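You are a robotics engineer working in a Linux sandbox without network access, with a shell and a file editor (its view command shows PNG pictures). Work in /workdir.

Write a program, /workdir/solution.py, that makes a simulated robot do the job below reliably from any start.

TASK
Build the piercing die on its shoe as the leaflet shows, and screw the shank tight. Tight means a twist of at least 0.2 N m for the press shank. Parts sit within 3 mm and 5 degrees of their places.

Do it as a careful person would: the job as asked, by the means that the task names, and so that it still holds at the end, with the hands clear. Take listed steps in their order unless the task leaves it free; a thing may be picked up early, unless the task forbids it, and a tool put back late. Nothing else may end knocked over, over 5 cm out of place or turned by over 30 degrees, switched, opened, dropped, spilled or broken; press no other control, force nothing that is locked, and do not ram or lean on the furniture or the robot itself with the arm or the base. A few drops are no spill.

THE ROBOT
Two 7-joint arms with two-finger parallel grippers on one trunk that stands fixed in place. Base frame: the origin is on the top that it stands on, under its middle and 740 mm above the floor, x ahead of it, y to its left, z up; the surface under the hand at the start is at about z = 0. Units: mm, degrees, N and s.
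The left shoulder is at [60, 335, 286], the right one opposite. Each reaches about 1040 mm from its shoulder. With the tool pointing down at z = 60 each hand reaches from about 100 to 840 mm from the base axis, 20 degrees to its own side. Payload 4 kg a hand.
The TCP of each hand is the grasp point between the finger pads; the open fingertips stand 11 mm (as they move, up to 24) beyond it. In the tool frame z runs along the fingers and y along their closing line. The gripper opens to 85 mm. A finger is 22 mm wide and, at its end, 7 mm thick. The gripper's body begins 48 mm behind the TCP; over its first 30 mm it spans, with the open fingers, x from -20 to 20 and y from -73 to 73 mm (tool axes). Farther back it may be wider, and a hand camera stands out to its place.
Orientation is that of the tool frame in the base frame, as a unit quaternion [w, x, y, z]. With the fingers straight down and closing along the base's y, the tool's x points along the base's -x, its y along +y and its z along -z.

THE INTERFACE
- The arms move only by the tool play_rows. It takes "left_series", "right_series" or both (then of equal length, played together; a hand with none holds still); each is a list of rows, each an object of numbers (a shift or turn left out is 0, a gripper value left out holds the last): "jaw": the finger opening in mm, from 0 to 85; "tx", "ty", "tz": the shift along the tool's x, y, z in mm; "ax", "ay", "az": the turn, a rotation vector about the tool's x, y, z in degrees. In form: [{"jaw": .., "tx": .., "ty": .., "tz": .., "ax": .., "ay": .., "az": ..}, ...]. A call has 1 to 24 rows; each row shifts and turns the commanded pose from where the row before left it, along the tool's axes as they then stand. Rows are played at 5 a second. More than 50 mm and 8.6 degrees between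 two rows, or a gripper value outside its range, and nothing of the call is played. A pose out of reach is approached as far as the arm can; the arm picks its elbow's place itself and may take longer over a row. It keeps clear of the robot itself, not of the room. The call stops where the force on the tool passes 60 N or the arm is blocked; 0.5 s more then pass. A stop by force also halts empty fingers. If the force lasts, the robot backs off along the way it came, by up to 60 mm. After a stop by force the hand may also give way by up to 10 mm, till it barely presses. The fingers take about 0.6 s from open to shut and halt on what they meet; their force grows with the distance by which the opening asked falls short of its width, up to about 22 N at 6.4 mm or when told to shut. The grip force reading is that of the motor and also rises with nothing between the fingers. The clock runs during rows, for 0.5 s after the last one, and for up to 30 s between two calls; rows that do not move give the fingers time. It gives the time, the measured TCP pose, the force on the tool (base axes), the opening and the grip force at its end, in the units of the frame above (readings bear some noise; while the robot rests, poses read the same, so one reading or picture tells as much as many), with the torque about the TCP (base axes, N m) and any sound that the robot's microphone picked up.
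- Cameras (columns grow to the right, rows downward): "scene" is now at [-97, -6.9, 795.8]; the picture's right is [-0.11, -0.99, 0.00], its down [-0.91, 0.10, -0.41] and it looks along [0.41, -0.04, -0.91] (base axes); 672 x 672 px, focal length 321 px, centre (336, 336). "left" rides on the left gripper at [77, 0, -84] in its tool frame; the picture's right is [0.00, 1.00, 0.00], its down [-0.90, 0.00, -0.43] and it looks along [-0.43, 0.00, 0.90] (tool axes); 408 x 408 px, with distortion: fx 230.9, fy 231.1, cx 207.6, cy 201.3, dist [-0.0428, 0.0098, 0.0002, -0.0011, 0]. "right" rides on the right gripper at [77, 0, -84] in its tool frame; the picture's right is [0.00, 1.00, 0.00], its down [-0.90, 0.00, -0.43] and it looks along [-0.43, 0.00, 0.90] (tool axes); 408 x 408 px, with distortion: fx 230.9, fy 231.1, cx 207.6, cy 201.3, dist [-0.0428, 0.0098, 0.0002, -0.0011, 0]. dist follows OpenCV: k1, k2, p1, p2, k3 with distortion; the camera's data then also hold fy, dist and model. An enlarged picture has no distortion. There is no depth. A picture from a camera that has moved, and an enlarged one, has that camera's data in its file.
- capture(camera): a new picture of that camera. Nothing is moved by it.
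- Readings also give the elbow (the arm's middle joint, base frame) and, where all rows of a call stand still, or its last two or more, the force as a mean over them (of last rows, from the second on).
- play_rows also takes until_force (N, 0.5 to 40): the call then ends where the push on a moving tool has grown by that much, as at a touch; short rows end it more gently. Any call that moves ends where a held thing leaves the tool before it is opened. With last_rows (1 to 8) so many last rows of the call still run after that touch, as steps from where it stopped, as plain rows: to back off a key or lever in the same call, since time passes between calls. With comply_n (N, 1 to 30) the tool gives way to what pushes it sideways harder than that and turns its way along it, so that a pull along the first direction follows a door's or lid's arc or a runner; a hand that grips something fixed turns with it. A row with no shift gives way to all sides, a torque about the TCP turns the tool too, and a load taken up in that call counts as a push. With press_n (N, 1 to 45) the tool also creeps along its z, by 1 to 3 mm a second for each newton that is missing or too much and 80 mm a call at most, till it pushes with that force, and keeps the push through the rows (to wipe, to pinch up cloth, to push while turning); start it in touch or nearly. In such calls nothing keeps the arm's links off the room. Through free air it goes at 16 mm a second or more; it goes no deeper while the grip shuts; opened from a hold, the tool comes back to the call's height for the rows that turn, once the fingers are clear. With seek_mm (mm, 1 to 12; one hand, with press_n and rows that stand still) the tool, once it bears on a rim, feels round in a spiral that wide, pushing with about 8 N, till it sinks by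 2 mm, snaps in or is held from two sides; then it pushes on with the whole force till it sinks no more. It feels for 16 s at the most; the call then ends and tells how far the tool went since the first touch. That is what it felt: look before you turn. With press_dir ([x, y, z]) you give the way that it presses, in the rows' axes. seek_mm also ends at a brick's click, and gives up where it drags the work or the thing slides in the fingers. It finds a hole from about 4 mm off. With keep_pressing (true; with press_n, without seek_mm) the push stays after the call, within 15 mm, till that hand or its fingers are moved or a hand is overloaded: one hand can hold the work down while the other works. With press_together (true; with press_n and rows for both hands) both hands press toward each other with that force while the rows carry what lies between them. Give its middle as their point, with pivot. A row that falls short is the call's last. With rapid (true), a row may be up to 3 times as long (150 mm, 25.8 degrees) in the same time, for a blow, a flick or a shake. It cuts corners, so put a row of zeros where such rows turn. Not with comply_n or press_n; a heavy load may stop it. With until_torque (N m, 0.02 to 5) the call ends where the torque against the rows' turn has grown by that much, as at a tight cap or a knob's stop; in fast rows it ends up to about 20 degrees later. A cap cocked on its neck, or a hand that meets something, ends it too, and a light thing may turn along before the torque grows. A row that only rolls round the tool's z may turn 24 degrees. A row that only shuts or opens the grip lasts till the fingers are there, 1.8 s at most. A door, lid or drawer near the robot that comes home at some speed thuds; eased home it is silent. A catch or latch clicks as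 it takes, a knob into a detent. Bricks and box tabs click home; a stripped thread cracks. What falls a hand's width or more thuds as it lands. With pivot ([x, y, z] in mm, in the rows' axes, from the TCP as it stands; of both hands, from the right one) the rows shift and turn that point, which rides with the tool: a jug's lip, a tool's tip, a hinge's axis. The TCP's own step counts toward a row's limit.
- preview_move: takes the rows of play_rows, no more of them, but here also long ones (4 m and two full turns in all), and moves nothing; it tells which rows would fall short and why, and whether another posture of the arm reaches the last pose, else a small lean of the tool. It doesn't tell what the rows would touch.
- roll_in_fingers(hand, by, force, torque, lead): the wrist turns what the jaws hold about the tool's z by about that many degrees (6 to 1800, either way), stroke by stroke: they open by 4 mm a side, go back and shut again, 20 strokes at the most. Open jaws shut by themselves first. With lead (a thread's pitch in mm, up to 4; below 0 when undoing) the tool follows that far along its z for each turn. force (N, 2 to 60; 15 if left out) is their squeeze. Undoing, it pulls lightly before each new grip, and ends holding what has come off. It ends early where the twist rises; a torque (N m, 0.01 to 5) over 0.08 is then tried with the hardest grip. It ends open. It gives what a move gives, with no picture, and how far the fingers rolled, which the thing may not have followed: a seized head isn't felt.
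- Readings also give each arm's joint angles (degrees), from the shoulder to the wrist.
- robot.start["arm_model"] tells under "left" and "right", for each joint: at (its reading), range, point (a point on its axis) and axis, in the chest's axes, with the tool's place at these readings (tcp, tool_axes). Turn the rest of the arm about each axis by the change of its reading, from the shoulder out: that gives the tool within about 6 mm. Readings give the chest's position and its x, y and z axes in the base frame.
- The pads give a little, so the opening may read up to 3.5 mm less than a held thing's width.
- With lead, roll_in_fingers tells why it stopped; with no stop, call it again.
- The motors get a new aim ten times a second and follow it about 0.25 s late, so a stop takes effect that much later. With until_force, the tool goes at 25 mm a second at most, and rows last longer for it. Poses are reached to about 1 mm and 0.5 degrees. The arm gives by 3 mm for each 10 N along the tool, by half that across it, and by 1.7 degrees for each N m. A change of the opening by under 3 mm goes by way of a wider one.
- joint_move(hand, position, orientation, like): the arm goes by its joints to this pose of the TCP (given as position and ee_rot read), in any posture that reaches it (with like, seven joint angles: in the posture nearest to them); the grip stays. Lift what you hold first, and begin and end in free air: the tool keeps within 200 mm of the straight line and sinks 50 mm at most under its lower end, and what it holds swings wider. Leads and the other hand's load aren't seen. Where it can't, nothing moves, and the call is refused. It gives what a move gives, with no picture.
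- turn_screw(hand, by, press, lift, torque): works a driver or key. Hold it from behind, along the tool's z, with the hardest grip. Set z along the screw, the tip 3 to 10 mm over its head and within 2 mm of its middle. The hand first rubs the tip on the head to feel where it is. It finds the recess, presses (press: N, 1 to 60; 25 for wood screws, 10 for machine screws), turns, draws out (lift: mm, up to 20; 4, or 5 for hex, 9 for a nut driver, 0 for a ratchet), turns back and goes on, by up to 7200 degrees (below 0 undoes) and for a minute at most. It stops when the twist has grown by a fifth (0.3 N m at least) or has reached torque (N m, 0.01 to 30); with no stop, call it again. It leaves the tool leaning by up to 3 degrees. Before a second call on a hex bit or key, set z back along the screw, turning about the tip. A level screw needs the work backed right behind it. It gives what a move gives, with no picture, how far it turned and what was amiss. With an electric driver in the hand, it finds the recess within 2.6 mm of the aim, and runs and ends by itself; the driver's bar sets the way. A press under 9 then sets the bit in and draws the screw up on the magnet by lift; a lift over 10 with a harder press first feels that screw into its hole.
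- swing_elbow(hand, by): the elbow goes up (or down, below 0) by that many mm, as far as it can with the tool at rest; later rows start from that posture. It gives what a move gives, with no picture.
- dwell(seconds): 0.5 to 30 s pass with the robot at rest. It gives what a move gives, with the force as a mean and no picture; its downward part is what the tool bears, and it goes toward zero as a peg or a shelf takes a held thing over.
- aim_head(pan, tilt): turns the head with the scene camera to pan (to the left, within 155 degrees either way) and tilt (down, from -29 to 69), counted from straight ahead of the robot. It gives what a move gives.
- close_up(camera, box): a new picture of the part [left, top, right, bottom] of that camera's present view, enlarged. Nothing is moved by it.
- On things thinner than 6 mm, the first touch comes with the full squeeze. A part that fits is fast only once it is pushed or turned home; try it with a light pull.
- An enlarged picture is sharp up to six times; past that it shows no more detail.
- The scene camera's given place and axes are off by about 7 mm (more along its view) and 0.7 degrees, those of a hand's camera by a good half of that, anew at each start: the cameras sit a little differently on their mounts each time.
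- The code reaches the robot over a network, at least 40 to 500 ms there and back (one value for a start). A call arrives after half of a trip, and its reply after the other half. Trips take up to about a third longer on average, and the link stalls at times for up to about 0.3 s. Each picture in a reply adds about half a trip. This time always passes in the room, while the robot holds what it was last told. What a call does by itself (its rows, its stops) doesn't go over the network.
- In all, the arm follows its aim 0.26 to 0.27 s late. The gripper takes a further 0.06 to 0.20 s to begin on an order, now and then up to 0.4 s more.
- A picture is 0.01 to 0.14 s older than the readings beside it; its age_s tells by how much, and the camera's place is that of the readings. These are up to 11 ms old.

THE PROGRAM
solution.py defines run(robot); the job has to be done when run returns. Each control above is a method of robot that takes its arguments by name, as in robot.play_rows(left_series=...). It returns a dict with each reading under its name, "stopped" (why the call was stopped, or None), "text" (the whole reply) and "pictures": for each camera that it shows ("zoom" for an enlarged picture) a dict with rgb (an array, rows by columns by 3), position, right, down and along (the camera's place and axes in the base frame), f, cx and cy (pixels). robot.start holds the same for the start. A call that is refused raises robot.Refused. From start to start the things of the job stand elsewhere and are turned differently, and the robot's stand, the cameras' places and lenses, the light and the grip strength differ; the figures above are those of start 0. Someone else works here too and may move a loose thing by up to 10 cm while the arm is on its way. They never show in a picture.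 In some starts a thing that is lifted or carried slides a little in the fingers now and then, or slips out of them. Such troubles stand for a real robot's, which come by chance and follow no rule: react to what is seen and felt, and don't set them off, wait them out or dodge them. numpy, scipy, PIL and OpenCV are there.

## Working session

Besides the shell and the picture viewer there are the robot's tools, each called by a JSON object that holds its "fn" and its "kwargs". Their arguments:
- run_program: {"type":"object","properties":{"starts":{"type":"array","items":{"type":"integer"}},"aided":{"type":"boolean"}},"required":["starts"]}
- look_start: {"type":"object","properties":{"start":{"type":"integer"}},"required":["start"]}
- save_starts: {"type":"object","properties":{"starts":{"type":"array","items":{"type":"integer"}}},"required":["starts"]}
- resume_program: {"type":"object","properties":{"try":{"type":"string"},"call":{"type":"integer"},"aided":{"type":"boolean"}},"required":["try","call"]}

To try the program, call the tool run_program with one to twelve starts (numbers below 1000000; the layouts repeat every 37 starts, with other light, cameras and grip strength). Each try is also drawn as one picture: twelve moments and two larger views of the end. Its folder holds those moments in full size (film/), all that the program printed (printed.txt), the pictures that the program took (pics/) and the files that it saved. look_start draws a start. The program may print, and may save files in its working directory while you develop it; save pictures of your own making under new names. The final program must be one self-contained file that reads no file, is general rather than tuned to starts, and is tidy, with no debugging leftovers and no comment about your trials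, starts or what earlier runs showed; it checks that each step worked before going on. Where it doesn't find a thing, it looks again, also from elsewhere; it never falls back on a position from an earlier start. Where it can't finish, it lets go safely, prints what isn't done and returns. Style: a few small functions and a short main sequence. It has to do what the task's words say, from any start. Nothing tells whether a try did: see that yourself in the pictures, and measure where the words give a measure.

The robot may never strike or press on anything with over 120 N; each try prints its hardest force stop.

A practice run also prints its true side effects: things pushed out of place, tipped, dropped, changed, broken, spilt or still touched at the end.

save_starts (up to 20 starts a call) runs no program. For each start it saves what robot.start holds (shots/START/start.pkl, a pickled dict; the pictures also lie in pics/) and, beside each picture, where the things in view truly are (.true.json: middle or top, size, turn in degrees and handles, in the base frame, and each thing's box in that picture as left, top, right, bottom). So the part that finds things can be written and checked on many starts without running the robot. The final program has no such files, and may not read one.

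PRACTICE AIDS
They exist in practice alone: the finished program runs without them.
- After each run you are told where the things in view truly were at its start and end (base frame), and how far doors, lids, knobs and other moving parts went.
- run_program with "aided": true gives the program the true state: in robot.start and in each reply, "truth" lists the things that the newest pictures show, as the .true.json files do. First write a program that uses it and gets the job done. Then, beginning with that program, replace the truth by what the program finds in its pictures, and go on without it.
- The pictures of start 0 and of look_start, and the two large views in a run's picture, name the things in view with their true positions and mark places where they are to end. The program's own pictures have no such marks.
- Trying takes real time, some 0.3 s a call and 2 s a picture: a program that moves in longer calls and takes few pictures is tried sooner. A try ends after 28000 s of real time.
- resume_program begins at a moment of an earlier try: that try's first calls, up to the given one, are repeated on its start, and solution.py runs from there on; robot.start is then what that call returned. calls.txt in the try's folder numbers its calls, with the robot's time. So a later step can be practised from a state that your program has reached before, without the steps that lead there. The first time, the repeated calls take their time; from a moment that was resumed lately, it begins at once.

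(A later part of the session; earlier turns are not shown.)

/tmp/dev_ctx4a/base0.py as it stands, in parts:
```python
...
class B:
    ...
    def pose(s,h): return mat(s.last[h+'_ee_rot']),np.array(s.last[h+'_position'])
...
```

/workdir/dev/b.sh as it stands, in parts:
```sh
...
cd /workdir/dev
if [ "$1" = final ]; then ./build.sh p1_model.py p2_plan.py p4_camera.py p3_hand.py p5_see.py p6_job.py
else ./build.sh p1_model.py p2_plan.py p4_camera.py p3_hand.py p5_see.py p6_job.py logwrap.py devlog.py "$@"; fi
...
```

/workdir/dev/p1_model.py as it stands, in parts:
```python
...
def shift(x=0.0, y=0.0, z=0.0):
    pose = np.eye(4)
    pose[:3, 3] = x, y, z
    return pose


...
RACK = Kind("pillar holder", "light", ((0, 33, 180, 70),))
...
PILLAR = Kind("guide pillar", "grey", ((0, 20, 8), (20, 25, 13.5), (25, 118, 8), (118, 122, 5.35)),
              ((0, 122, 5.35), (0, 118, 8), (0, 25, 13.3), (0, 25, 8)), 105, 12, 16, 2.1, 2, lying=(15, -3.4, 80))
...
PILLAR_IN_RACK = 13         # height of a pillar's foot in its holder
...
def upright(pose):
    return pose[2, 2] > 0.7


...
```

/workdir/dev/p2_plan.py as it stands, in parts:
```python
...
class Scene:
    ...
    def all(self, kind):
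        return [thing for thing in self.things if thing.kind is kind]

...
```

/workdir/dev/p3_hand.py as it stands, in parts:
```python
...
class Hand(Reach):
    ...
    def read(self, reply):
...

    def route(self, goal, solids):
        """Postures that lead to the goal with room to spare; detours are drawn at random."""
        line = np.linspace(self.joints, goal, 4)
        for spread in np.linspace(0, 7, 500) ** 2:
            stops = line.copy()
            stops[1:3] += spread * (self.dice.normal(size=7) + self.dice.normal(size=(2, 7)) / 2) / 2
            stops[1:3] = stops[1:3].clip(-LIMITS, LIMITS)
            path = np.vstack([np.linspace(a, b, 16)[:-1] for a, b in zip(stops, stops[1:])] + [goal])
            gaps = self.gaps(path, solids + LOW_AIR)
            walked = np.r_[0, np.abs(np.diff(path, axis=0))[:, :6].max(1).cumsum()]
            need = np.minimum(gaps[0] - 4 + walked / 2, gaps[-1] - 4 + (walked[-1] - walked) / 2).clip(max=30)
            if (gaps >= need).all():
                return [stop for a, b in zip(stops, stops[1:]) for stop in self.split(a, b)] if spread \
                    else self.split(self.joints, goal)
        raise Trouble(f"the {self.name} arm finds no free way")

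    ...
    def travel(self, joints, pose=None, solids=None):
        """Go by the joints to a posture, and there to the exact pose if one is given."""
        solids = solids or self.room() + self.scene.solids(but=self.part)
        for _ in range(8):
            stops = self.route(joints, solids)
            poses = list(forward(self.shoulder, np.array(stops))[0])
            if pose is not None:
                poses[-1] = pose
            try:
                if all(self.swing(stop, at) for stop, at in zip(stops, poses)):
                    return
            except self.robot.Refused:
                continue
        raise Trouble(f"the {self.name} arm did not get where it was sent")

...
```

```bash
cd /workdir && cat dev/p5_see.py
```

```text
# ---------------------------------------------------------------- fitting shapes to pictures

SEEN = 0.6                  # the match from which a thing counts as found


@cache
def lines_of(kind):
    """Points and tangents along a shape's edges; a round shape is taken as seen from its +x."""
    def line(a, b, count):
        return np.c_[np.linspace(a, b, count), np.tile(np.subtract(b, a) / np.linalg.norm(np.subtract(b, a)), (count, 1))]

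    lines = []
    for x, z, radius in kind.rings:
        angles = np.linspace(0, 2 * np.pi, 32 if kind.round else 16, endpoint=False)
        cos, sin = np.cos(angles), np.sin(angles)
        lines.append(np.c_[x + radius * cos, radius * sin, z + 0 * cos, -sin, cos, 0 * cos])
    for bottom, top, *size in kind.sections:
        for side in (1, -1):
            if kind.round:
                y = side * size[0]
                lines.append(line((0, y, bottom + 1.5), (0, y, top - 1.5), min(16, int((top - bottom - 2) / 2.5))))
            else:
                x, y = np.array(size) / 2 - 0.5
                for z, count in ((top, 16), (bottom, 16 if kind in BLUNT else 4)):
                    lines.append(line((9 - x, side * y, z), (x - 9, side * y, z), count))
                    lines.append(line((side * x, 9 - y, z), (side * x, y - 9, z), count * 3 // 4))
    return np.vstack(lines)


@cache
def spots_of(kind):
    """Points on a shape that show its colour."""
    bottom, top, *size = kind.sections[-1]
    if kind.round:
        angles = np.arange(10) * np.pi / 5
        return np.c_[0.7 * size[0] * np.cos(angles), 0.7 * size[0] * np.sin(angles), top - np.arange(10) % 2 * 3 - 1]
    return np.array([(x * (size[0] / 2 - 6), y * (size[1] / 2 - 7), top) for x in np.linspace(-1, 1, 7) for y in (1, -1)])


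def facing(kind, poses, eye):
    """The poses, with a round shape turned about its own axis so that its +x faces the eye."""
    if not kind.round:
        return poses
    toward = ((eye - poses[:, :3, 3])[:, None] @ poses[:, :3, :3])[:, 0]
    turned = poses.copy()
    turned[:, :3, :3] = poses[:, :3, :3] @ Rotation.from_euler("z", np.arctan2(toward[:, 1], toward[:, 0])).as_matrix()
    return turned


def in_sight(view, points, solids):
    """Which points are hidden neither by the solids round them nor by the fingers before the camera."""
    rays = view.pose[:3, 3] - points
    lengths = np.linalg.norm(rays, axis=1)[:, None]
    seen = view.shows(view.project(points))
    for steps, screens in ((np.r_[1.5, 3:100:3, 100:300:8], solids), ((lengths - np.arange(30, 160, 3)).clip(1.5), view.blinds)):
        seen &= distance(points[:, None] + rays[:, None] * (steps / lengths)[..., None], screens, 0).min(1) > -0.5
    return seen


def outline(view, kind, pose, others=()):
    """Points on the edges that a view shows of a thing, and points a little further along these edges."""
    pose, lines = facing(kind, pose[None], view.pose[:3, 3])[0], lines_of(kind)
    points, further = apply(pose, lines[:, :3]), apply(pose, lines[:, :3] + lines[:, 3:] / 5)
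    own = solids_of(Thing(kind, pose))
    seen = in_sight(view, points, own + list(others))
    if kind in BLUNT:
        seen &= (distance(points + (points - view.pose[:3, 3]) / 60, own) > -1) | (np.arange(len(points)) < 16 * len(kind.rings))
    return points[seen], further[seen]


def traced(view, points, further):
    """Pixels and normals of an outline."""
    pixels = view.project(points)
    along = view.project(further) - pixels
    return pixels, along[..., ::-1] * [1, -1] / (np.linalg.norm(along, axis=-1, keepdims=True) + 1e-6)


def tint(view, kind, poses, colour=None):
    """How much of a kind's colour, or of another, the view shows where it would be at each of the poses."""
    return view.shade(colour or kind.colour, apply(poses, spots_of(kind))).mean(1)


def contrast(view, kind, poses, gap, others=None):
    """How well a round part stands out at each of the poses, from a gap inside its sides to a gap outside."""
    poses = facing(kind, poses, view.pose[:3, 3])
    sides = [(radius, z) for bottom, top, radius in kind.sections if top - bottom > 4
             for z in np.linspace(bottom + 2, top - 2, 5)]
    inner, outer = (apply(poses, np.array([(0, side * (radius + step), z) for radius, z in sides for side in (1, -1)]))
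                    for step in (-gap, gap))
    steps = np.maximum(view.shade("wood", outer) - view.shade("wood", inner),
                       view.shade(kind.colour, inner) - view.shade(kind.colour, outer))
    seen = np.ones(len(sides)) if others is None else in_sight(view, outer[0], list(others)).reshape(-1, 2).all(1)
    return steps.reshape(len(poses), -1, 2).min(2).clip(0) @ seen / max(3, seen.sum())


def match(view, kind, pose, others=()):
    """How well a view bears out that a thing is at a pose, from 0 to about 1; None if it cannot tell."""
    (points, further), scale = outline(view, kind, pose, others), view.scale(pose[:3, 3])
    if len(points) < 28 or scale < 0.6:
        return None
    shape = view.agreement(*traced(view, points, further), 0.45 * scale)
    if not upright(pose):
        return max(shape, 0.62 * (shape + contrast(view, kind, pose[None], 1 + 1.5 / scale, others)[0]))
    spots = apply(pose, spots_of(kind))
    spots = spots[in_sight(view, spots, list(others))]
    return shape * min(1, 0.3 + view.shade(kind.colour, spots).mean()) if len(spots) else shape


def fit(view, kind, pose, spread, others=(), axes=np.eye(3)):
    """The pose near by at which a shape fits a view best. Spread tells how far it may be shifted
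    along, and turned about, each of the axes. Random trials get close; least squares do the rest."""
    frame, spread, dice = shift(*(pose @ shift(z=kind.height * 0.8))[:3, 3]), np.array(spread, float), np.random.default_rng(0)
    frame[:3, :3] = axes
    change, scale = np.zeros(6), view.scale(frame[:3, 3])

    def moved(six):
        return frame @ nudge(six) @ inv(frame)

    for share, reach in ((1, 0), (0.35, 0), (0.1, 0), (0, 3.5), (0, 2.5), (0, 2)):
        points, further = outline(view, kind, moved(change) @ pose, others)
        if len(points) < 12:
            break
        pixels, normals = traced(view, points, further)
        slopes = np.stack([view.project(apply(moved(step), points)) - pixels for step in np.eye(6) / 10], -1) * 10
        if share:
            trials = dice.uniform(-share, share, (1500, 6)) * spread
            shifts = np.einsum("pak,tk->tpa", slopes, trials)
            scores = view.agreement(pixels + shifts, normals, shifts.std() / 7 + 0.3 * scale)
            change += trials[np.argmax(scores - 0.03 * (((change + trials) / (spread + 1e-6)) ** 2).sum(1))]
        else:
            offsets, trust = view.offsets(pixels, normals, reach)
            across = np.einsum("pak,pa->pk", slopes, normals) * spread
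            weights = trust / (1 + (2.5 * offsets / reach) ** 2) * 20 / len(points) / (0.3 + 0.15 * scale) ** 2
            change += spread * np.linalg.solve(across.T * weights @ across + 9 * np.eye(6),
                                               across.T * weights @ offsets - 9 * change / (spread + 1e-6))
    return moved(change) @ pose


def centred(view, kind, pose, others):
    """The pose, moved only sideways, at which a part that lies on its side stands out best."""
    dice = np.random.default_rng(0)
    for reach in (6, 3, 1.5):
        middle = shift(*(pose @ shift(z=kind.height / 2))[:3, 3]) @ turn(z=heading(pose))
        changes = dice.uniform(-reach, reach, (150, 2)) * (1, 100 / kind.height)
        trials = np.array([pose] + [middle @ shift(y=y) @ turn(z=angle) @ inv(middle) @ pose for y, angle in changes])
        pose = trials[np.argmax(contrast(view, kind, trials, 0.8 + reach / 4, others))]
    return pose


def refit(view, kind, pose, reach, others):
    """The match and the pose of a thing that rests on a level face, if it is known to about that many mm."""
    twist = 0 if kind.round and upright(pose) else min(15, 4 + reach / 2)
    poses = [fit(view, kind, pose, (reach, reach, 0, 0, 0, twist), others)]
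    if not upright(pose):
        poses.append(centred(view, kind, poses[0], others))
        poses.append(fit(view, kind, poses[1], (4, 4, 0, 0, 0, 3), others))
    return max(((match(view, kind, pose, others) or 0, pose) for pose in poses), key=lambda each: each[0])


def in_seat(view, kind, seat, others):
    """How well a view bears out that a part sits in a seat; the higher it seems to stand, the less."""
    pose = fit(view, kind, seat, (1, 1, 12, 0.3, 0.3, 0.5), others)
    return (match(view, kind, pose, others) or 0) * ramp(abs(pose[2, 3] - seat[2, 3]), 4, 2)


def search(view, kind, rest, support, others):
    """The matches and poses at which a kind shows over a support, best first; rest is its pose at the origin."""
    step, top = 3 if kind.round else 6, apply(rest, spots_of(kind)).mean(0)
    grid = points_on(support, step)
    grid = grid[view.shows(view.project(grid + [0, 0, top[2]]))]
    if not len(grid):
        return []
    scale = view.scale(np.median(grid, 0))
    grid = grid[view.shade(kind.colour, grid + [0, 0, top[2]], 4 * scale) > 0.3]
    if not upright(rest):
        grid = grid[view.shade(kind.colour, grid + [0, 0, top[2]], 22 * scale) < 0.55]
    grid = grid[distance(grid + [0, 0, top[2]], others, 3) > 2]
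    angles = range(0, 180, 5) if not kind.round else [0] if upright(rest) else range(0, 360, int(400 / kind.height))
    poses, scores, found = [np.zeros((0, 4, 4))], [[]], []
    for angle, first in product(angles, range(0, len(grid), 4000)):
        trials = np.tile(turn(z=angle) @ shift(-top[0], -top[1]) @ rest, (len(grid[first:first + 4000]), 1, 1))
        trials[:, :3, 3] += grid[first:first + 4000]
        trials = trials[tint(view, kind, trials) > 0.5]
        if len(trials):
            poses.append(trials)
            shape = rough_match(view, kind, trials, 0.45 * step * scale) if upright(rest) else contrast(view, kind, trials, 3)
            scores.append(shape * (0.5 + tint(view, kind, trials) / 2))
    poses, scores = np.vstack(poses), np.concatenate(scores)
    while len(found) < 8 and len(poses) and scores.max() > 0.12:
        pose = poses[np.argmax(scores)]
        keep = np.linalg.norm(poses[:, :3, 3] - pose[:3, 3], axis=1) > 3 * step
        poses, scores = poses[keep], scores[keep]
        axis = apply(pose, np.linspace((0, 0, 0), (0, 0, kind.height), 7))
        if fits_in(kind, pose, others) and (upright(pose) or in_sight(view, axis, others).all()):
            found.append(refit(view, kind, pose, step if upright(pose) else 8, others))
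    return sorted(found, key=lambda each: -each[0])


def fits_in(kind, pose, others):
    return clearance(pose[None], balls_of(kind, np.eye(4)), others)[0] > -7


def rough_match(view, kind, poses, slack):
    """A quick measure of how well a shape fits at each of many poses."""
    poses, lines = facing(kind, poses, view.pose[:3, 3]), lines_of(kind)
    lines = lines[(lines[:, 2] > kind.height - 1) | (lines[:, 0] >= 0) & kind.round][::2]
    pixels, normals = traced(view, apply(poses, lines[:, :3]), apply(poses, lines[:, :3] + lines[:, 3:] / 5))
    return view.agreement(pixels, normals, slack)


def calibrate(shoe, views):
    """Find how the cameras really sit, and where the shoe really is, from their views of it."""
    cameras, sightings = list(views), []
    for index, camera in enumerate(cameras):
        for view in views[camera]:
            pose = fit(view, SHOE, shoe.pose, (25, 25, 0, 0, 0, 3))
            pose = fit(view, SHOE, pose, (4, 4, 9, 1, 1, 1))
            if (match(view, SHOE, pose) or 1) > 0.4:
                points, further = outline(view, SHOE, pose)
                pixels, normals = traced(view, points, further)
                offsets, trust = view.offsets(pixels, normals, 2.5)
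                sightings.append((index, view, apply(inv(pose), points), pixels + offsets[:, None] * normals,
                                  normals * trust[:, None] / view.scale(pose[:3, 3])))
    doubt = np.ravel([(7, 7, 12, 0.7, 0.7, 0.7) if camera.name == "scene" else (4, 4, 6, 0.4, 0.4, 0.4) for camera in cameras])

    def placed(values):
        return shift(*values[:2]) @ shoe.pose @ turn(z=values[2])

    def misses(values):
        fixes = [nudge(six) for six in values[3:].reshape(-1, 6)]
        return np.concatenate([((view.project(apply(placed(values), points), view.given @ fixes[index]) - pixels)
                                * normals).sum(1) for index, view, points, pixels, normals in sightings]
                              + [0.3 * values[3:] / doubt])

    values = least_squares(misses, least_squares(misses, np.zeros(3 + len(doubt))).x, loss="soft_l1", f_scale=0.3).x
    shoe.pose = placed(values)
    for camera, six in zip(cameras, values[3:].reshape(-1, 6)):
        camera.fix = nudge(six)


# ---------------------------------------------------------------- keeping track of the things

def bench_in(view):
    """The bench top as a box: the largest patch of wood that a view shows."""
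    wood = cv2.erode((view.colours["wood"] > 0.5).astype(np.uint8), np.ones((3, 3)))
    count, labels, sizes, _ = cv2.connectedComponentsWithStats(wood)
    if count < 2:
        raise Trouble("the bench is not in view")
    grid = points_on(solid(shift(500), 0, 0, 1600, 1800), 10)
    patch = sample(np.float32(labels == 1 + np.argmax(sizes[1:, cv2.CC_STAT_AREA])), view.project(grid) / 2) > 0.5
    middle, size, angle = cv2.minAreaRect(grid[patch, :2].astype(np.float32))
    return solid(shift(*middle) @ turn(z=angle), -200, 0, *size)


def leaflet_in(view, shoe):
    """The pose of the leaflet, which leans on its stand at one of the shoe's long sides."""
    poses = np.array([shoe @ turn(z=angle) @ shift(y=135) @ turn(x=LEAFLET_LEAN) @ shift(y=148) for angle in (0, 180)])
    wood = view.shade("wood", apply(poses, points_on(solid(shift(), 0, 0, 340, 200), 20)))
    return fit(view, LEAFLET, poses[np.argmin(wood.mean(1))], (70, 40, 0, 0, 0, 5), axes=shoe[:3, :3])


def rests_of(scene, kind):
    """How a kind may rest, likeliest first: its pose at the origin, and the thing that bears it, if any."""
    yield (shift(z=PILLAR_IN_RACK), next(iter(scene.all(RACK)), None)) if kind is PILLAR else (shift(), None)
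    if kind.width and any(thing.kind is kind for thing in scene.gone):
        rests = [kind.on_its_side, shift()] if kind.lying else [shift()]
        yield from ((rest, None) for rest in rests[:2 if kind is PILLAR else -1])
        for thing in [thing for thing in scene.things if upright(thing.pose) and not thing.kind.round]:
            yield from ((shift(z=thing.pose[2, 3] + thing.kind.height) @ rest, thing) for rest in rests)


def discover(scene, view, kind):
    """Add to the scene the things of a kind that it lacks and that the view shows."""
    found = []
    for rest, bearer in rests_of(scene, kind):
        support = solids_of(bearer)[0] if bearer else scene.bench
        for score, pose in search(view, kind, rest, support, scene.solids(but=bearer) + TRUNK):
            let_downs = sum(thing.kind is kind and np.abs(thing.pose - pose)[2, 2] < 0.5 and apart(thing.pose, pose) < 15
                            for thing in scene.gone)
            found.append((score - min(0.15, 0.08 * let_downs) + (0.03 * upright(pose) if kind.round else -0.1), pose, bearer))
    for score, pose, bearer in sorted(found, key=lambda each: -each[0]):
        if score > SEEN and scene.lacks(kind) and fits_in(kind, pose, scene.solids(but=bearer)):
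            scene.things.append(Thing(kind, pose))


def review(scene, view):
    """Bring what is known of the loose things into line with a view."""
    for thing in [thing for thing in scene.things if thing.kind in LOOSE and not thing.seated]:
        others = scene.solids(but=thing)
        if match(view, thing.kind, thing.pose, others) is not None:
            score, pose = refit(view, thing.kind, thing.pose, 12, others)
            if score > SEEN - 0.1:
                thing.pose = pose
            elif tint(view, thing.kind, thing.pose[None], "wood")[0] > 0.3:
                scene.forget(thing)
    for kind in filter(scene.lacks, LOOSE):
        discover(scene, view, kind)
```

```bash
cd /workdir && cat dev/p6_job.py
```

```text
# ---------------------------------------------------------------- looking round

class Cell:
    """The robot at its bench. The hand that is at work comes first; the other one is parked."""

    def __init__(self, robot):
        self.robot, self.scene = robot, Scene()
        self.hands = [Hand(robot, name, self.scene) for name in ("left", "right")]
        self.head = Camera(robot, "scene")

    def use(self, hand):
        if hand is not self.hands[0]:
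            self.hands[0].park()
            self.hands.reverse()
        return hand


def park_at_start(cell):
    """Park both arms before the room is known: they stay within the space that they have."""
    for hand in cell.hands:
        tools, links = forward(hand.shoulder, hand.joints[None])
        points = np.vstack([links[0], tools[0, :3, 3]])
        side = max(410, (points[:, 1] * hand.side).max() + 60)
        hand.park(TRUNK + hand.other_arm[:1] + [solid(shift(), -200, 220, 5000, 5000),
                                                solid(shift(y=hand.side * (side + 530)), 0, 2000, 5000, 1000),
                                                solid(shift(points[:, 0].max() + 650), 0, 2000, 1000, 5000)])


def find_shoe(cell):
    """Map the bench, the shoe and the leaflet with the head camera; return the view that showed them."""
    scene = cell.scene
    for pan, tilt in ((0, 56), (15, 60), (-15, 52)):
        cell.robot.aim_head(pan=pan, tilt=tilt)
        whole, sharp = cell.head.mosaic()
        scene.bench = bench_in(whole)
        for score, pose in search(sharp, SHOE, shift(), scene.bench, TRUNK):
            if score > SEEN - 0.1:
                scene.things += [Thing(SHOE, pose), Thing(LEAFLET, leaflet_in(whole, pose))]
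                return sharp
    raise Trouble("the shoe is nowhere to be seen")


def views_of_shoe(hand):
    """Pictures of the bare shoe, taken over either end of it with the wrist rolled three ways."""
    shoe, views = hand.scene.shoe, []
    for roll, end, back in ((-90, 70, 150), (0, -70, 190), (0, 70, 150), (90, -70, 150)):
        vantage = hand.vantage((shoe @ shift(end, 0, SHOE.height))[:3, 3], back, roll)
        if vantage.cost < np.inf:
            hand.travel(vantage.joints, vantage.tool)
            views += [hand.look(SHOE, shoe, 25)] + [hand.look(BUTTON, shoe @ shift(x, 0, 15), 50) for x in (55, -55)]
    return views


def get_ready(cell):
    park_at_start(cell)
    views = {cell.head: [find_shoe(cell)]}
    for hand in list(cell.hands):
        views[hand.camera] = views_of_shoe(cell.use(hand))
    calibrate(cell.scene.all(SHOE)[0], views)


def views_of_bench(cell):
    """The head's view of the bench, then the hands' views, first of where the head sees least of it."""
    cell.hands[0].park()
    whole, sharp = cell.head.mosaic()
    yield sharp
    points = points_on(cell.scene.bench, 160, 140)
    for point in points[np.argsort(whole.shade("wood", points, 15))]:
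        vantage, hand = min(((hand.vantage(point, 230), hand) for hand in cell.hands), key=lambda each: each[0].cost)
        if vantage.cost < np.inf:
            with suppress(Trouble):
                cell.use(hand).travel(vantage.joints, vantage.tool)
                yield hand.look(CUP, shift(*point), 90)


def find(cell, kind, seat):
    """Look till all the parts of a kind are known; one that slipped may have fallen into the seat."""
    scene = cell.scene
    for view in views_of_bench(cell):
        if scene.gone and not scene.fills(seat) and in_seat(view, kind, seat, scene.solids()) > SEEN:
            scene.things.append(Thing(kind, seat, seated=True))
        review(scene, view)
        if not scene.lacks(kind):
            return


def locate(hand, part, reach):
    """Measure a part's place, which is known to about that many mm, from close by."""
    view, others = hand.look(part.kind, part.pose, reach + 4), hand.scene.solids(but=part)
    if match(view, part.kind, part.pose, others) is not None:
        score, part.pose = refit(view, part.kind, part.pose, reach, others)
        if score < SEEN - 0.2:
            hand.scene.forget(part)
            raise Trouble(f"the {part.kind.name} is not where it was")


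def measure_grip(hand):
    """Measure how the held part sits in the fingers: it may have sunk or, in a shaky grip, turned."""
    kind, pose, across = hand.part.kind, hand.pose @ hand.grip, hand.pose[:3, 1]
    sway, pitch = (4, 9) if hand.shaky else (0.6, 0.3 if kind.round else 1.5)
    view, axes = hand.look(kind, pose, 12), np.c_[np.cross(across, (0, 0, 1)), across, (0, 0, 1)]
    pose = fit(view, kind, pose, (sway, 0.5, 12 if upright(pose) else 4, 0.3, pitch, 0.5), axes=axes)
    seen = (match(view, kind, pose) or 0) > 0.2
    if seen:
        risen = 0 if hand.shaky else max(0, (pose - hand.pose @ hand.grip)[2, 3] - 1)
        hand.grip = inv(hand.pose) @ shift(z=-risen) @ pose
    return seen


# ---------------------------------------------------------------- handling a part

def approach(cell, seat, parts):
    """Bring a hand over one of the parts, look at it and its neighbours, and return the plan for it."""
    best = decide(cell.hands, sorted(parts, key=lambda part: apart(part.pose, seat)), seat)
    for _ in range(4):
        hand, part = cell.use(best.arm), best.part
        hand.jaws(best.pick.jaw)
        hand.travel(best.pick.joints, best.pick.hover)
        review(cell.scene, hand.look(part.kind, part.pose, 90))
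        if part not in cell.scene.things:
            raise Trouble(f"the {part.kind.name} is not where it was")
        locate(hand, part, 12)
        best = decide(cell.hands, [part], seat)
        if best.arm is hand and np.abs(best.pick.joints - hand.joints).max() < 20:
            if abs(hand.opening - best.pick.jaw) > 4:
                hand.jaws(best.pick.jaw)
            hand.go(best.pick.hover)
            return best
    raise Trouble(f"no steady plan was found for the {part.kind.name}")


def grasp(hand, part, pick):
    """Go down to a part from the hover, grip it and lift it."""
    grip = inv(pick.tool) @ part.pose
    hand.go(shift(z=45) @ pick.tool)
    locate(hand, part, 8)
    tool = part.pose @ inv(grip)
    if apart(tool, pick.tool) > 6:
        raise Trouble(f"the {part.kind.name} has moved")
    hand.go(shift(z=part.kind.height - part.kind.grip + part.kind.pinch + 5) @ tool)
    hand.go(tool, step=6, until_force=6)
    hand.settle(tool)
    locate(hand, part, 4)
    if apart(part.pose @ inv(grip), tool) > 3.5:
        raise Trouble(f"the {part.kind.name} has moved")
    hand.jaws(0)
    if abs(hand.opening - part.kind.width) > 5:
        hand.jaws(pick.jaw)
        raise Trouble(f"the jaws missed the {part.kind.name}")
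    hand.part, hand.grip, hand.shaky = part, inv(hand.pose) @ part.pose, False
    hand.grip[1, 3] = 0
    hand.go(shift(z=30) @ hand.pose, step=10)
    hand.go(shift(z=pick.hover[2, 3] - hand.pose[2, 3]) @ hand.pose, step=25)
    if not measure_grip(hand) and not part.kind.round:
        raise Trouble(f"the {part.kind.name} hangs askew in the fingers")


def aim(hand, goal):
    """The tool pose at which the held part is let go at its goal, with the hand turned as it is."""
    tools = releases(hand.part.kind, goal, hand.grip)
    return tools[np.argmin(np.abs(tools - hand.pose)[:, :3, :3].sum((1, 2)))]


def pressing(hand, force):
    """The options of a call in which the tool pushes straight down."""
    return {"press_n": force, "press_dir": (-hand.pose[2, :3]).tolist()}


def put(hand, goal, depth):
    """Carry the held part over its goal, ease it down by depth, and let go."""
    part = hand.part
    place = hand.place(part, hand.grip, goal)
    if place.cost == np.inf:
        raise Trouble(f"the hand cannot set the {part.kind.name} down as it holds it")
    hand.travel(place.joints, place.hover)
    for _ in range(3):
        entry = goal[2, 3] + depth - (aim(hand, goal) @ hand.grip)[2, 3]
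        hand.go(shift(z=max(0, entry) + 22) @ aim(hand, goal), step=30)
        measure_grip(hand)
        tool = aim(hand, goal)
        hand.go(shift(z=max(0, entry) + 6) @ tool, step=10)
        hand.settle(shift(z=max(0, entry) + 6) @ tool)
        hand.glide(shift(z=-1) @ tool, step=5, until_force=7)
        if hand.pose[2, 3] > tool[2, 3] + 3 and depth:
            hand.play([{}, {}], seek_mm=3, **pressing(hand, 10))
        if hand.pose[2, 3] < tool[2, 3] + max(5, entry - 8):
            break
        hand.lift(entry + 10 + tool[2, 3] - hand.pose[2, 3], 8)
        hand.shaky = True
    else:
        raise Trouble(f"the {part.kind.name} does not go in")
    part.pose, hand.part = goal, None
    hand.jaws(place.jaw)
    hand.go(shift(z=50) @ hand.pose, step=20)


def push_home(hand, part):
    """Push on a part's top with the fingertips, and tell how much too high it stands."""
    top = part.pose[2, 3] + part.kind.height
    hand.jaws(part.kind.width - 8)
    hand.lift(top - 7 - lowest_finger(hand.pose, hand.opening), 4, until_force=6)
    proud = lowest_finger(hand.pose, hand.opening) - top
    hand.lift(30)
    return proud


def confirm(hand, part):
    """Make sure that the part under the hand sits in its seat: by sight or, in doubt, by touch."""
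    kind, scene = part.kind, hand.scene
    view = hand.look(kind, part.pose, 15)
    proud = 0 if in_seat(view, kind, part.pose, scene.solids(but=part)) > SEEN - 0.15 else push_home(hand, part)
    if proud < -4 or tint(view, kind, part.pose[None])[0] < 0.15:
        scene.forget(part)
        raise Trouble(f"the {kind.name} is not in its seat")
    if proud > 2.5:
        part.pose = shift(z=proud) @ part.pose
        raise Trouble(f"the {kind.name} stands too high")
    part.seated = True


def drag(hand, best):
    """Press closed fingertips on a flat part, or into a hole of it, and draw it along."""
    hand.go(shift(z=6) @ best.pick.tool)
    hand.settle(shift(z=3) @ best.pick.tool)
    if hand.glide(shift(z=-best.part.kind.height - 3) @ best.pick.tool, step=3, until_force=5):
        raise Trouble(f"the fingertips missed the {best.part.kind.name}")
    hand.play([{}, {}], **pressing(hand, 8))
    hand.glide(shift(*best.way) @ hand.pose, step=7, **pressing(hand, 8))
    best.part.pose = best.goal


def clear_away(hand):
    """Set down whatever the hand holds, and lift the hand."""
    hand.rise(CARRY - 10)
    for spot in free_spots(hand.scene, hand.part) if hand.part else ():
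        if hand.place(hand.part, hand.grip, spot).cost < np.inf:
            put(hand, spot, 0)
            hand.rise(CARRY - 10)
            return


# ---------------------------------------------------------------- the job

# The leaflet's steps: the part, x and z of its foot in the shoe's frame, and how far it slides in.
STEPS = ((BLOCK, 0, 25, 29), (BUTTON, 20, 25, 16), (BUTTON, -20, 25, 16), (STRIPPER, 0, 41, 13),
         (PILLAR, 78, 5, 20), (PILLAR, -78, 5, 20), (SPRING, 78, 30, 97), (SPRING, -78, 30, 97),
         (PUNCH_PLATE, 0, 80, 47), (PUNCH, 20, 49, 47), (PUNCH, -20, 49, 47), (TOP_PLATE, 0, 96, 31),
         (SHANK, 0, 96, 16))
TWIST, TIGHT = 0.35, 0.23   # N m to which the shank is rolled, and N m from which it counts as tight
PITCH, THREAD = 1.5, 10     # the lead of its thread, and how far it screws in


def advance(cell, kind, seat, depth):
    """Bring a part of this kind into the seat, or else nearer to it."""
    best = approach(cell, seat, cell.scene.loose(kind))
    if best.way is not None:
        drag(best.arm, best)
        return
    grasp(best.arm, best.part, best.pick)
    put(best.arm, best.goal, depth if best.goal is seat else 0)
    if best.goal is seat:
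        confirm(best.arm, best.part)


def mount(cell, kind, seat, depth):
    """Seat a part of this kind, taking up the work again after each mishap."""
    scene = cell.scene
    for _ in range(14):
        try:
            clear_away(cell.hands[0])
            if scene.lacks(kind) and (scene.gone or not scene.loose(kind)):
                find(cell, kind, seat)
            if scene.loose(kind) and not scene.fills(seat):
                advance(cell, kind, seat, depth)
        except Trouble as trouble:
            print(f"Trying again: {trouble}.")
            continue
        if scene.fills(seat):
            return
        if not scene.loose(kind):
            raise Trouble(f"the {kind.name} is nowhere to be seen")
    raise Trouble(f"the {kind.name} could not be seated")


def twist_of(reply):
    """The twist at which rolling has stopped; 0 if it has not."""
    why = reply["stopped"] or ""
    told = re.search(r"([\d.]+) N m", why)
    return float(told[1]) if told else TWIST * ("rose to the torque asked" in why)


def tighten(cell):
    """Grip the shank from straight above and roll it home; check its twist and its height."""
    shank = cell.scene.all(SHANK)[0]
    cell.hands[0].rise(CARRY + 30)
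    pick, hand = min(((hand.pick(shank, shank.pose, 0), hand) for hand in cell.hands), key=lambda each: each[0].cost)
    if pick.cost == np.inf:
        raise Trouble("no hand can get over the shank")
    cell.use(hand).jaws(pick.jaw)
    hand.travel(pick.joints, shift(z=20) @ pick.hover)
    hand.go(pick.tool, step=6, until_force=6)
    hand.settle(pick.tool)
    rolls = (hand.read(cell.robot.roll_in_fingers(hand=hand.name, by=1800, torque=TWIST, lead=PITCH)) for _ in range(8))
    tight = any(twist_of(reply) > TIGHT for reply in rolls)
    hand.go(shift(z=50) @ hand.pose, step=20)
    if not tight:
        raise Trouble("the shank does not get tight")
    shank.pose = shift(z=-THREAD) @ shank.pose
    confirm(hand, shank)


def run(robot):
    cell, steps = Cell(robot), list(STEPS)
    try:
        get_ready(cell)
        while steps:
            kind, x, z, depth = steps[0]
            mount(cell, kind, cell.scene.shoe @ shift(x, 0, z), depth)
            steps.pop(0)
        tighten(cell)
        print("The die is built and its shank is tight.")
    except (Trouble, robot.Refused) as trouble:
        print(f"Stopped: {trouble}. Not done:", ", ".join([step[0].name for step in steps] + ["tightening the shank"]))
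    with suppress(Trouble, robot.Refused):
        clear_away(cell.hands[0])
        cell.hands[0].rise(CARRY + 50)
```

```bash
cd /workdir && sed -n 148,195p dev/p2_plan.py; cat /tmp/l4.py; cat /tmp/d13.py; cat dev/e9.py; cat dev/devlog.py; cat dev/logwrap.py
```

```text
        free = (clearance(tools[use], balls, others + BENCH) > 1.2) & (gap > 3) & (own > 2)
        cost = np.where(free, cost[use] + (18 - gap).clip(0) / 3, np.inf)
        best = np.argmin(cost)
        tool = tools[use[best]]
        return Option(cost[best], tool, shift(z=rise) @ tool, joints[use[best]], max(jaws))

    def pick(self, part, goal, lean, offset=0, height=CARRY, spare=18):
        """The best grip with this lean that does not leave the tool leaning too much at the goal."""
        kind = part.kind
        tools = shift(*offset * part.pose[:3, 0]) @ grasps(part, lean)
        tools = tools[-(goal @ inv(part.pose) @ tools)[:, 2, 2] > np.cos(np.radians(4 + (kind.lean if is_seat(goal) else 50)))]
        return self.option(tools, (kind.width, kind.width + spare), max(50, height - part.pose[2, 3]), part)

    def place(self, part, grip, goal):
        away, part.pose = part.pose, shift(z=-1000)
        width = part.kind.width
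        option = self.option(releases(part.kind, goal, grip), (width, width + 10), CARRY - goal[2, 3])
        part.pose = away
        return option

    def vantage(self, point, back, roll=None):
        """A pose that far back from a point, from which the hand camera sees it; and the wrist's roll there."""
        tools = np.array([shift(*point) @ turn(z=angle) @ DOWN @ turn(y=lean) @ shift(z=-back)
                          for angle in range(0, 360, 15) for lean in (0, 15, -15, 30, 45)])
        cost, joints = self.costs(tools, 0)
        cost += 40 * (1 + tools[:, 2, 2]) + (0 if roll is None else np.abs(joints[:, 6] - roll) / 10)
        cost[clearance(tools, gripper_balls(85), self.room() + self.base + self.scene.solids() + LOW_AIR) < 35] = np.inf
        best = np.argmin(cost)
        return Option(cost[best], tools[best], tools[best], joints[best])


@dataclass
class Plan:
    """An arm takes a part at a pick, and carries it to a goal or drags it there along a way."""
    cost: float = np.inf
    arm: Reach = None
    part: Thing = None
    pick: Option = None
    goal: np.ndarray = None
    way: np.ndarray = None


def ways_to_grip(kind):
    """Cost, lean, offset from the middle, height of the lift and spare opening; plainest first.
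    A lean below zero turns the camera toward the bench."""
    offsets = [0] if kind.round else min(22, LEVER / kind.weight) * np.array([0, 1, -1])
    return sorted((abs(lean) / 7 + max(0, -20 - lean) / 8 + abs(offset) / 6 + extra, lean, offset, height, spare)
                  for lean in range(-50, 51, 10) for offset in offsets
exec(open('/workdir/dev/vt.py').read())
K={k.name:k for k in LOOSE+(SHOE,LEAFLET)}
L=[e for e in load('019_start47') if e[2]]
E=[e for e in L[327:345] if e[2]['pictures']]; tag=E[0][3]
c=Camera(Replay([pic(e[2]) for e in E[:7]]),'scene'); c.fix=tag['fix']; w,v=c.mosaic()
sc=Scene(); sc.things=[Thing(K[n],p,s) for n,p,s in tag['things']]; sc.bench=tag['bench']; sc.gone=[Thing(K[n],p) for n,p in tag['gone']]
print([(t.kind.name,t.pose[:3,3].round()) for t in sc.things])
im=v.rgb.copy()
for rest,b in rests_of(sc,PILLAR):
    f=search(v,PILLAR,rest,solids_of(b)[0] if b else sc.bench,sc.solids(but=b)+TRUNK)
    print(b and b.kind.name,upright(rest),[(round(float(m),2),p[:3,3].round(),round(heading(p))) for m,p in f[:3]])
    if f and f[0][0]>.4: draw(v,PILLAR,f[0][1],im)
x,y=v.project(np.array([280,0,30.])).astype(int); cv2.imwrite('/tmp/m.png',im[y-250:y+250,x-450:x+450,::-1])
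exec(open('/workdir/dev/vt.py').read())
K={k.name:k for k in LOOSE+(SHOE,LEAFLET)}; ims=[]
def crop(v,c,kind,p):
    im=draw(v,kind,p) if p is not None else v.rgb; R=int(max(kind.height*.7,25)*v.scale(c)); x,y=v.project(c).astype(int)
    return cv2.resize(cv2.copyMakeBorder(im,R,R,R,R,0)[y:y+2*R,x:x+2*R],(200,200),interpolation=cv2.INTER_CUBIC)
for s in map(int,sys.argv[1:]):
    L=[e for e in load(f'016_start{s}') if e[2]]
    E=[e for e in L if e[3] and e[3]['tag']=='end' and e[2]['pictures']]; tag=E[0][3]; T=E[-1][2]['truth']
    c=Camera(Replay([pic(e[2]) for e in E[:7]]),'scene'); c.fix=tag['fix']; head=c.mosaic()[1]
    base=[Thing(K[n],p) for n,p,_ in tag['things'] if K[n] in(SHOE,LEAFLET,RACK,CUP)]+[true_thing(t) for t in T if t['tilt']<5 and K[t['name']].width]
    sc=Scene(); sc.things=base; sc.bench=tag['bench']
    N=[e for e in L if e[3] and e[3]['tag']=='near' and e[0]=='close_up']
    for i in range(0,len(N),2):
        t=N[i][3]['true']; kind=K[t['name']]; cen=np.array(t['centre']); out=[]
        if t['tilt']>170: continue
        for v in [head]+[View(pic(e[2]),e[3]['fix'],finger_solids(e[3]['tool'],e[3]['jaw'])) for e in N[i:i+2]]:
            t0=time.time(); f=[(m,p) for m,p in search(v,kind,kind.on_its_side,sc.bench,sc.solids()+TRUNK) if fits_in(kind,p,sc.solids())]; dt=time.time()-t0
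            cs=[(p@shift(z=kind.height/2))[:3,3] for m,p in f]; allc=[np.array(a['centre']) for a in T if a['name']==kind.name and a['tilt']>20]
            good=[(m,p,q) for (m,p),q in zip(f,cs) if np.linalg.norm(q-cen)<15]; bad=[m for (m,p),q in zip(f,cs) if min(np.linalg.norm(q-a) for a in allc)>=15]
            fl=[m for m,p,q in good if p[:3,2]@good[0][1][:3,2]<0]
            out.append(('%.2f %s h%.0f flip %.2f'%(good[0][0],(good[0][2]-cen)[:2],heading(good[0][1]),max(fl+[0])) if good else 'NONE')+' bad %.2f %.0fs'%(max(bad+[0]),dt))
            if len(out)!=2: ims.append(crop(v,cen,kind,good[0][1] if good else None))
        print(s,kind.name,'|',' | '.join(out),flush=True)
mont(ims,6,'/tmp/m.png',200)


# ---- practice experiment: lay round parts on their side, then let the job recover them
_DONE = set(); _grasp0 = grasp
def grasp(hand, part, pick):
    _grasp0(hand, part, pick); kind = part.kind
    if kind.lying and kind not in _DONE and upright(part.pose):
        _DONE.add(kind); dice = np.random.default_rng(int(abs(pick.tool[0, 3])))
        for spot in free_spots(hand.scene, part)[dice.integers(0, 12):]:
            middle = shift(*spot[:3, 3]) @ shift(z=kind.height * 0.45 + (30 if kind is BUTTON else 16))
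            tools = np.array([middle @ turn(z=a) @ turn(y=l) @ shift(z=-kind.height / 2) @ inv(hand.grip) for a in range(0, 360, 30) for l in ((-62, 62) if kind is BUTTON else (-48, 48))])
            tools = tools[tools[:, 2, 2] < -0.42]
            o = hand.option(tools, (kind.width, kind.width + 14), 150, None)
            if o.cost < 25:
                hand.travel(o.joints, o.hover); hand.go(o.tool); hand.part = None; hand.jaws(kind.width + 14); _R.dwell(seconds=3); hand.lift(60)
                hand.look(kind, spot, 100); part.pose = o.tool @ hand.grip; hand.scene.forget(part)
                raise Trouble(f"INJECTED: the {kind.name} slipped")


# ---- dev instrumentation (prints only; never feeds the truth back)
def _truth(): return _R.truth or []
def _near(kind, pose):
    c = (pose @ shift(z=kind.height / 2))[:3, 3]; ts = [t for t in _truth() if t['name'] == kind.name]
    if not ts: return None, None
    t = min(ts, key=lambda t: np.linalg.norm(t['centre'] - c)); return c - t['centre'], t
def _state(hand): return dict(hand=hand.name, tool=hand.pose.copy(), jaw=hand.opening, fix=hand.camera.fix.copy(), things=[(t.kind.name, t.pose.copy(), t.seated) for t in hand.scene.things])
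def _wrap(name, before=None, after=None):
    f = globals()[name]
    def g(*a, **k):
        x = before(*a, **k) if before else None
        r = f(*a, **k)
        if after: after(x, r, *a, **k)
        return r
    globals()[name] = g
def _tag(t, **k): _R.tag = dict(tag=t, **k)
def _six(p): return np.r_[p[:3, 3], rotvec(p)]
_M = [0]
_wrap('match', None, lambda x, r, *a, **k: _M.__setitem__(0, -1 if r is None else round(float(r), 2)))
_wrap('find_shoe', lambda c: _tag('survey'), lambda x, r, c: _tag('shoe'))
_wrap('get_ready', None, lambda x, r, c: P('ready shoe', c.scene.shoe[:2, 3], 'yaw %.1f' % heading(c.scene.shoe), *[_six(k.fix) for k in (c.head, c.hands[0].camera, c.hands[1].camera)], 'clock', _R.last['clock']))
_wrap('find', lambda c, k, s: (P('FIND', k.name, 'call', _R.n), _tag('find', fix=c.head.fix.copy(), bench=c.scene.bench, things=[(t.kind.name, t.pose.copy(), t.seated) for t in c.scene.things], gone=[(t.kind.name, t.pose.copy()) for t in c.scene.gone])),
      lambda x, r, c, k, s: P('  found; lacks', [k.name for k in LOOSE if c.scene.lacks(k)], 'call', _R.n, 'clock', _R.last['clock']))
def _rev(x, r, scene, view):
    for t in x:
        if t not in scene.things: P('   GONE', t.kind.name, t.pose[:3, 3], 'err', _near(t.kind, t.pose)[0], 'call', _R.n)
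    for t in scene.things:
        e, tr = _near(t.kind, t.pose)
        if t not in x and len(x) > 2: P('   NEW', t.kind.name, t.pose[:3, 3], 'up' if upright(t.pose) else 'lying %.0f' % heading(t.pose), 'err', e, tr and tr['tilt'], 'call', _R.n)
        elif e is not None and t.kind in LOOSE and np.linalg.norm(e) > 5 and not t.seated and (t, round(e[0] / 3)) not in _SAID: _SAID.add((t, round(e[0] / 3))); P('   OFF', t.kind.name, t.pose[:3, 3], e, 'call', _R.n)
_SAID = set()
_wrap('review', lambda s, v: list(s.things), _rev)
def _dec(x, b, arms, parts, seat):
    t = b.pick.tool; s = 'plan %s %s c%.0f %s lean %.0f %s' % (b.part.kind.name, b.arm.name[0], b.cost, t[:3, 3].round(), np.degrees(np.arccos(-t[2, 2].clip(-1, 1))) * np.sign(t[2, 0]), 'DRAG %s' % b.way[:2].round() if b.way is not None else '' if b.goal is seat else 'STAGE %s' % b.goal[:3, 3].round())
    _tag('hover', part=b.part.kind.name, at=b.part.pose.copy(), **_state(b.arm)); _PL[0] = s
_PL = ['']
_wrap('decide', None, _dec)
_wrap('approach', None, lambda x, r, *a: P(_PL[0], 'call', _R.n))
def _loc(x, r, hand, part, reach):
    e, t = _near(part.kind, part.pose)
    if _M[0] < .6 or e is not None and np.abs(e).max() > 1.6: P('   locate', reach, part.kind.name, 'm', _M[0], 'err', e, 'call', _R.n)
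_wrap('locate', lambda h, p, reach: _tag('last' if reach < 5 else 'low' if reach < 10 else 'hover', part=p.kind.name, at=p.pose.copy(), **_state(h)), _loc)
def _held(x, r, hand):
    now = hand.pose @ hand.grip; e, t = _near(hand.part.kind, now); d = now[:3, 3] - x[:3, 3]; tilt = np.degrees(np.arccos(now[2, 2].clip(-1, 1)))
    if _M[0] < .25 or hand.shaky or abs(d[2]) > 3.5 or e is not None and (np.abs(e[:2]).max() > 1.6 or abs(e[2]) > 3 or abs(t['tilt'] - tilt) > 1.6): P('   held', 'm', _M[0], 'moved', d, 'tilt %.1f' % tilt, 'err', e, t and t['tilt'], 'call', _R.n)
_wrap('measure_grip', lambda h: (_tag('held', part=h.part.kind.name, at=h.pose @ h.grip, **_state(h)), h.pose @ h.grip)[1], _held)
def _conf(x, r, hand, part):
    e, t = _near(part.kind, part.pose)
    if _M[0] < .5 or e is not None and (np.abs(e).max() > 1.2 or t['tilt'] > 1): P('   seated m', _M[0], 'err', e, t and t['tilt'], 'call', _R.n)
_wrap('confirm', lambda h, p: _tag('seated', part=p.kind.name, at=p.pose.copy(), **_state(h)), _conf)
_wrap('push_home', None, lambda x, r, h, p: P('   pushed', p.kind.name, '%.1f' % r))
def _drg(x, r, hand, best):
    if _truth(): hand.look(best.part.kind, best.part.pose, 30); e, t = _near(best.part.kind, best.part.pose); P('   dragged err', e, 'yaw', round(heading(best.part.pose)), t and t['yaw'], 'force', hand.force)
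_wrap('drag', None, _drg)
_print = print
def print(*a, **k):
    if 'file' in k: return _print(*a, **k)
    P('>>', *a, 'call', _R.n, 'clock', _R.last['clock'], *([t['centre'] + [t['tilt']] for t in _truth() if t['name'] in a[0]][:2] if 'slip' in a[0] else []))
    if not a[0].startswith('Trying'): _print(*a)
_run = run
def run(robot):
    global _R
    _R = Logged(robot)
    try: _run(_R)
    except Exception:
        import traceback; P(traceback.format_exc()); _print('CRASH')
    finally: save_log()


# ---- dev logging
import pickle as _pk, time as _tm
np.set_printoptions(suppress=True, precision=1, linewidth=220)
_OUT = open('out.txt', 'w'); LOG = []
def P(*a): print(*a, file=_OUT, flush=True)
class Logged:
    def __init__(s, robot): s._r = robot; s.start = robot.start; s.Refused = robot.Refused; s.n = 0; s.truth = robot.start.get('truth'); s.last = robot.start; s.tag = None
    def __getattr__(s, name):
        f = getattr(s._r, name)
        def call(**k):
            try: r = f(**k)
            except s.Refused as e:
                P('   REFUSED', name, str(e)[:150], {a: np.round(b, 0) if isinstance(b, list) and a != 'orientation' and 'series' not in a else '' for a, b in k.items()}); LOG.append((name, k, None, s.tag)); raise
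            s.n += 1
            if 'left_position' in r: s.last = r
            if 'truth' in r: s.truth = r['truth']
            q = dict(r); q['pictures'] = {c: {**p, 'rgb': cv2.imencode('.png', p['rgb'][..., ::-1])[1].tobytes()} for c, p in r.get('pictures', {}).items()}
            LOG.append((name, k, q, s.tag))
            if r.get('stopped') and not ('until_force' in k and 'as was asked' in r['stopped']): P('   stop', s.n, name, r['stopped'][:110])
            if 'seek_mm' in k: P('   seek', s.n, [l[:150] for l in r['text'].split('\n') if not l.startswith(('left', 'right', 'chest', 'head', 'clock'))])
            for l in r['text'].split('\n'):
                if any(w in l.lower() for w in ('sound', 'heard', 'microphone')): P('   SOUND', s.n, name, l[:150])
            if name == 'joint_move':
                d = np.array(r[k['hand'] + '_joint angles']) - k['like']
                if np.abs(d).max() > 12: P('   posture off', s.n, np.round(k['like']), np.round(d))
            return r
        return call
def save_log(): _pk.dump(LOG, open('log.pkl', 'wb'))
```

```bash
cd /workdir/dev && python3 - <<'E'
import re
def sub(f,a,b):
    s=open(f).read(); assert s.count(a)==1,(f,a,s.count(a)); open(f,'w').write(s.replace(a,b))
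sub('p3_hand.py','''    def route(self, goal, solids):
        """Postures that lead to the goal with room to spare; detours are drawn at random."""
        line = np.linspace(self.joints, goal, 4)
        for spread in np.linspace(0, 7, 500) ** 2:''','''    def route(self, goal, solids, detour):
        """Postures that lead to the goal with room to spare; ever wider detours are drawn at random."""
        line = np.linspace(self.joints, goal, 4)
        for spread in np.linspace(detour, 7, 500) ** 2:''')
sub('p3_hand.py','''        for _ in range(8):
            stops = self.route(joints, solids)''','''        for detour in (0, 0, 1.5, 2, 2.5, 3, 3.5, 4):
            stops = self.route(joints, solids, detour)''')
sub('p5_see.py','''    yield (shift(z=PILLAR_IN_RACK), next(iter(scene.all(RACK)), None)) if kind is PILLAR else (shift(), None)
    if kind.width and any(thing.kind is kind for thing in scene.gone):
        rests = [kind.on_its_side, shift()] if kind.lying else [shift()]
        yield from ((rest, None) for rest in rests[:2 if kind is PILLAR else -1])
        for thing in [thing for thing in scene.things if upright(thing.pose) and not thing.kind.round]:
            yield from ((shift(z=thing.pose[2, 3] + thing.kind.height) @ rest, thing) for rest in rests)
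''','''    fallen = kind.width and any(thing.kind is kind for thing in scene.gone)
    rests = [shift()] * (kind is not PILLAR) + ([kind.on_its_side] if fallen and kind.lying else [])
    if kind is PILLAR:
        yield shift(z=PILLAR_IN_RACK), next(iter(scene.all(RACK)), None)
    yield from ((rest, None) for rest in rests)
    for thing in scene.things if fallen else ():
        if upright(thing.pose) and not thing.kind.round:
            yield from ((shift(z=thing.pose[2, 3] + thing.kind.height) @ rest, thing) for rest in rests)
''')
E
grep -n "SHANK\|CUP" p5_see.py p6_job.py p2_plan.py; cat vt.py
```

```text
p6_job.py:75:                yield hand.look(CUP, shift(*point), 90)
p6_job.py:250:         (SHANK, 0, 96, 16))
p6_job.py:296:    shank = cell.scene.all(SHANK)[0]
import time,sys
for f in ('p1_model','p2_plan','p4_camera','p5_see','truth','logs'): exec(open(f'/workdir/dev/{f}.py').read())
np.set_printoptions(suppress=True,precision=1,linewidth=200)
class Replay:
    def __init__(s,pics): s.p=list(pics); s.start={'pictures':{'scene':s.p[0]}}
    def capture(s,camera): return {'pictures':{camera:s.p.pop(0)}}
    def close_up(s,camera,box): return {'pictures':{'zoom':s.p.pop(0)}}
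def survey_views(L):
    P=[pic(r) for n,k,r,t in L if t and t['tag']=='survey' and r and r['pictures']][:7]
    return Camera(Replay(P),'scene').mosaic()
def start_truth(d):
    import json,re
    return json.load(open(f"/workdir/shots/{int(re.search(r'start(\d+)',d)[1])%37}/pics/000_scene.true.json"))['things']
def draw(view,kind,pose,im=None,col=(0,255,0),others=()):
    im=view.rgb.clip(0,255).astype(np.uint8).copy() if im is None else im
    for p in view.project(outline(view,kind,pose,others)[0]): cv2.circle(im,tuple((p*16).round().astype(int).tolist()),16,col,-1,cv2.LINE_AA,4)
    return im
class Cam:
    def __init__(s,n): s.name=n; s.fix=np.eye(4)
def tool_of(r,h):
    w,x,y,z=r[h+'_ee_rot']; p=shift(*r[h+'_position']); p[:3,:3]=Rotation.from_quat([x,y,z,w]).as_matrix(); return p
def calib(d,L):
    T=start_truth(d); ts=true_shoe(T); whole,v=survey_views(L)
    shoe=Thing(SHOE,fit(v,SHOE,ts.pose,(20,20,0,0,0,3))); cams={n:Cam(n) for n in('left','right','scene')}; views={cams['scene']:[v]}
    for n,k,r,t in L:
        if r and 'left_position' in r: last=r
        if t and t['tag']=='shoe' and n=='close_up':
            h=k['camera']; views.setdefault(cams[h],[]).append(View(pic(r),np.eye(4),finger_solids(tool_of(last,h),last[h+'_opening'])))
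    calibrate(shoe,views); return shoe,ts,cams,(0,0),v
def six(p): return np.r_[p[:3,3],rotvec(p)]
```

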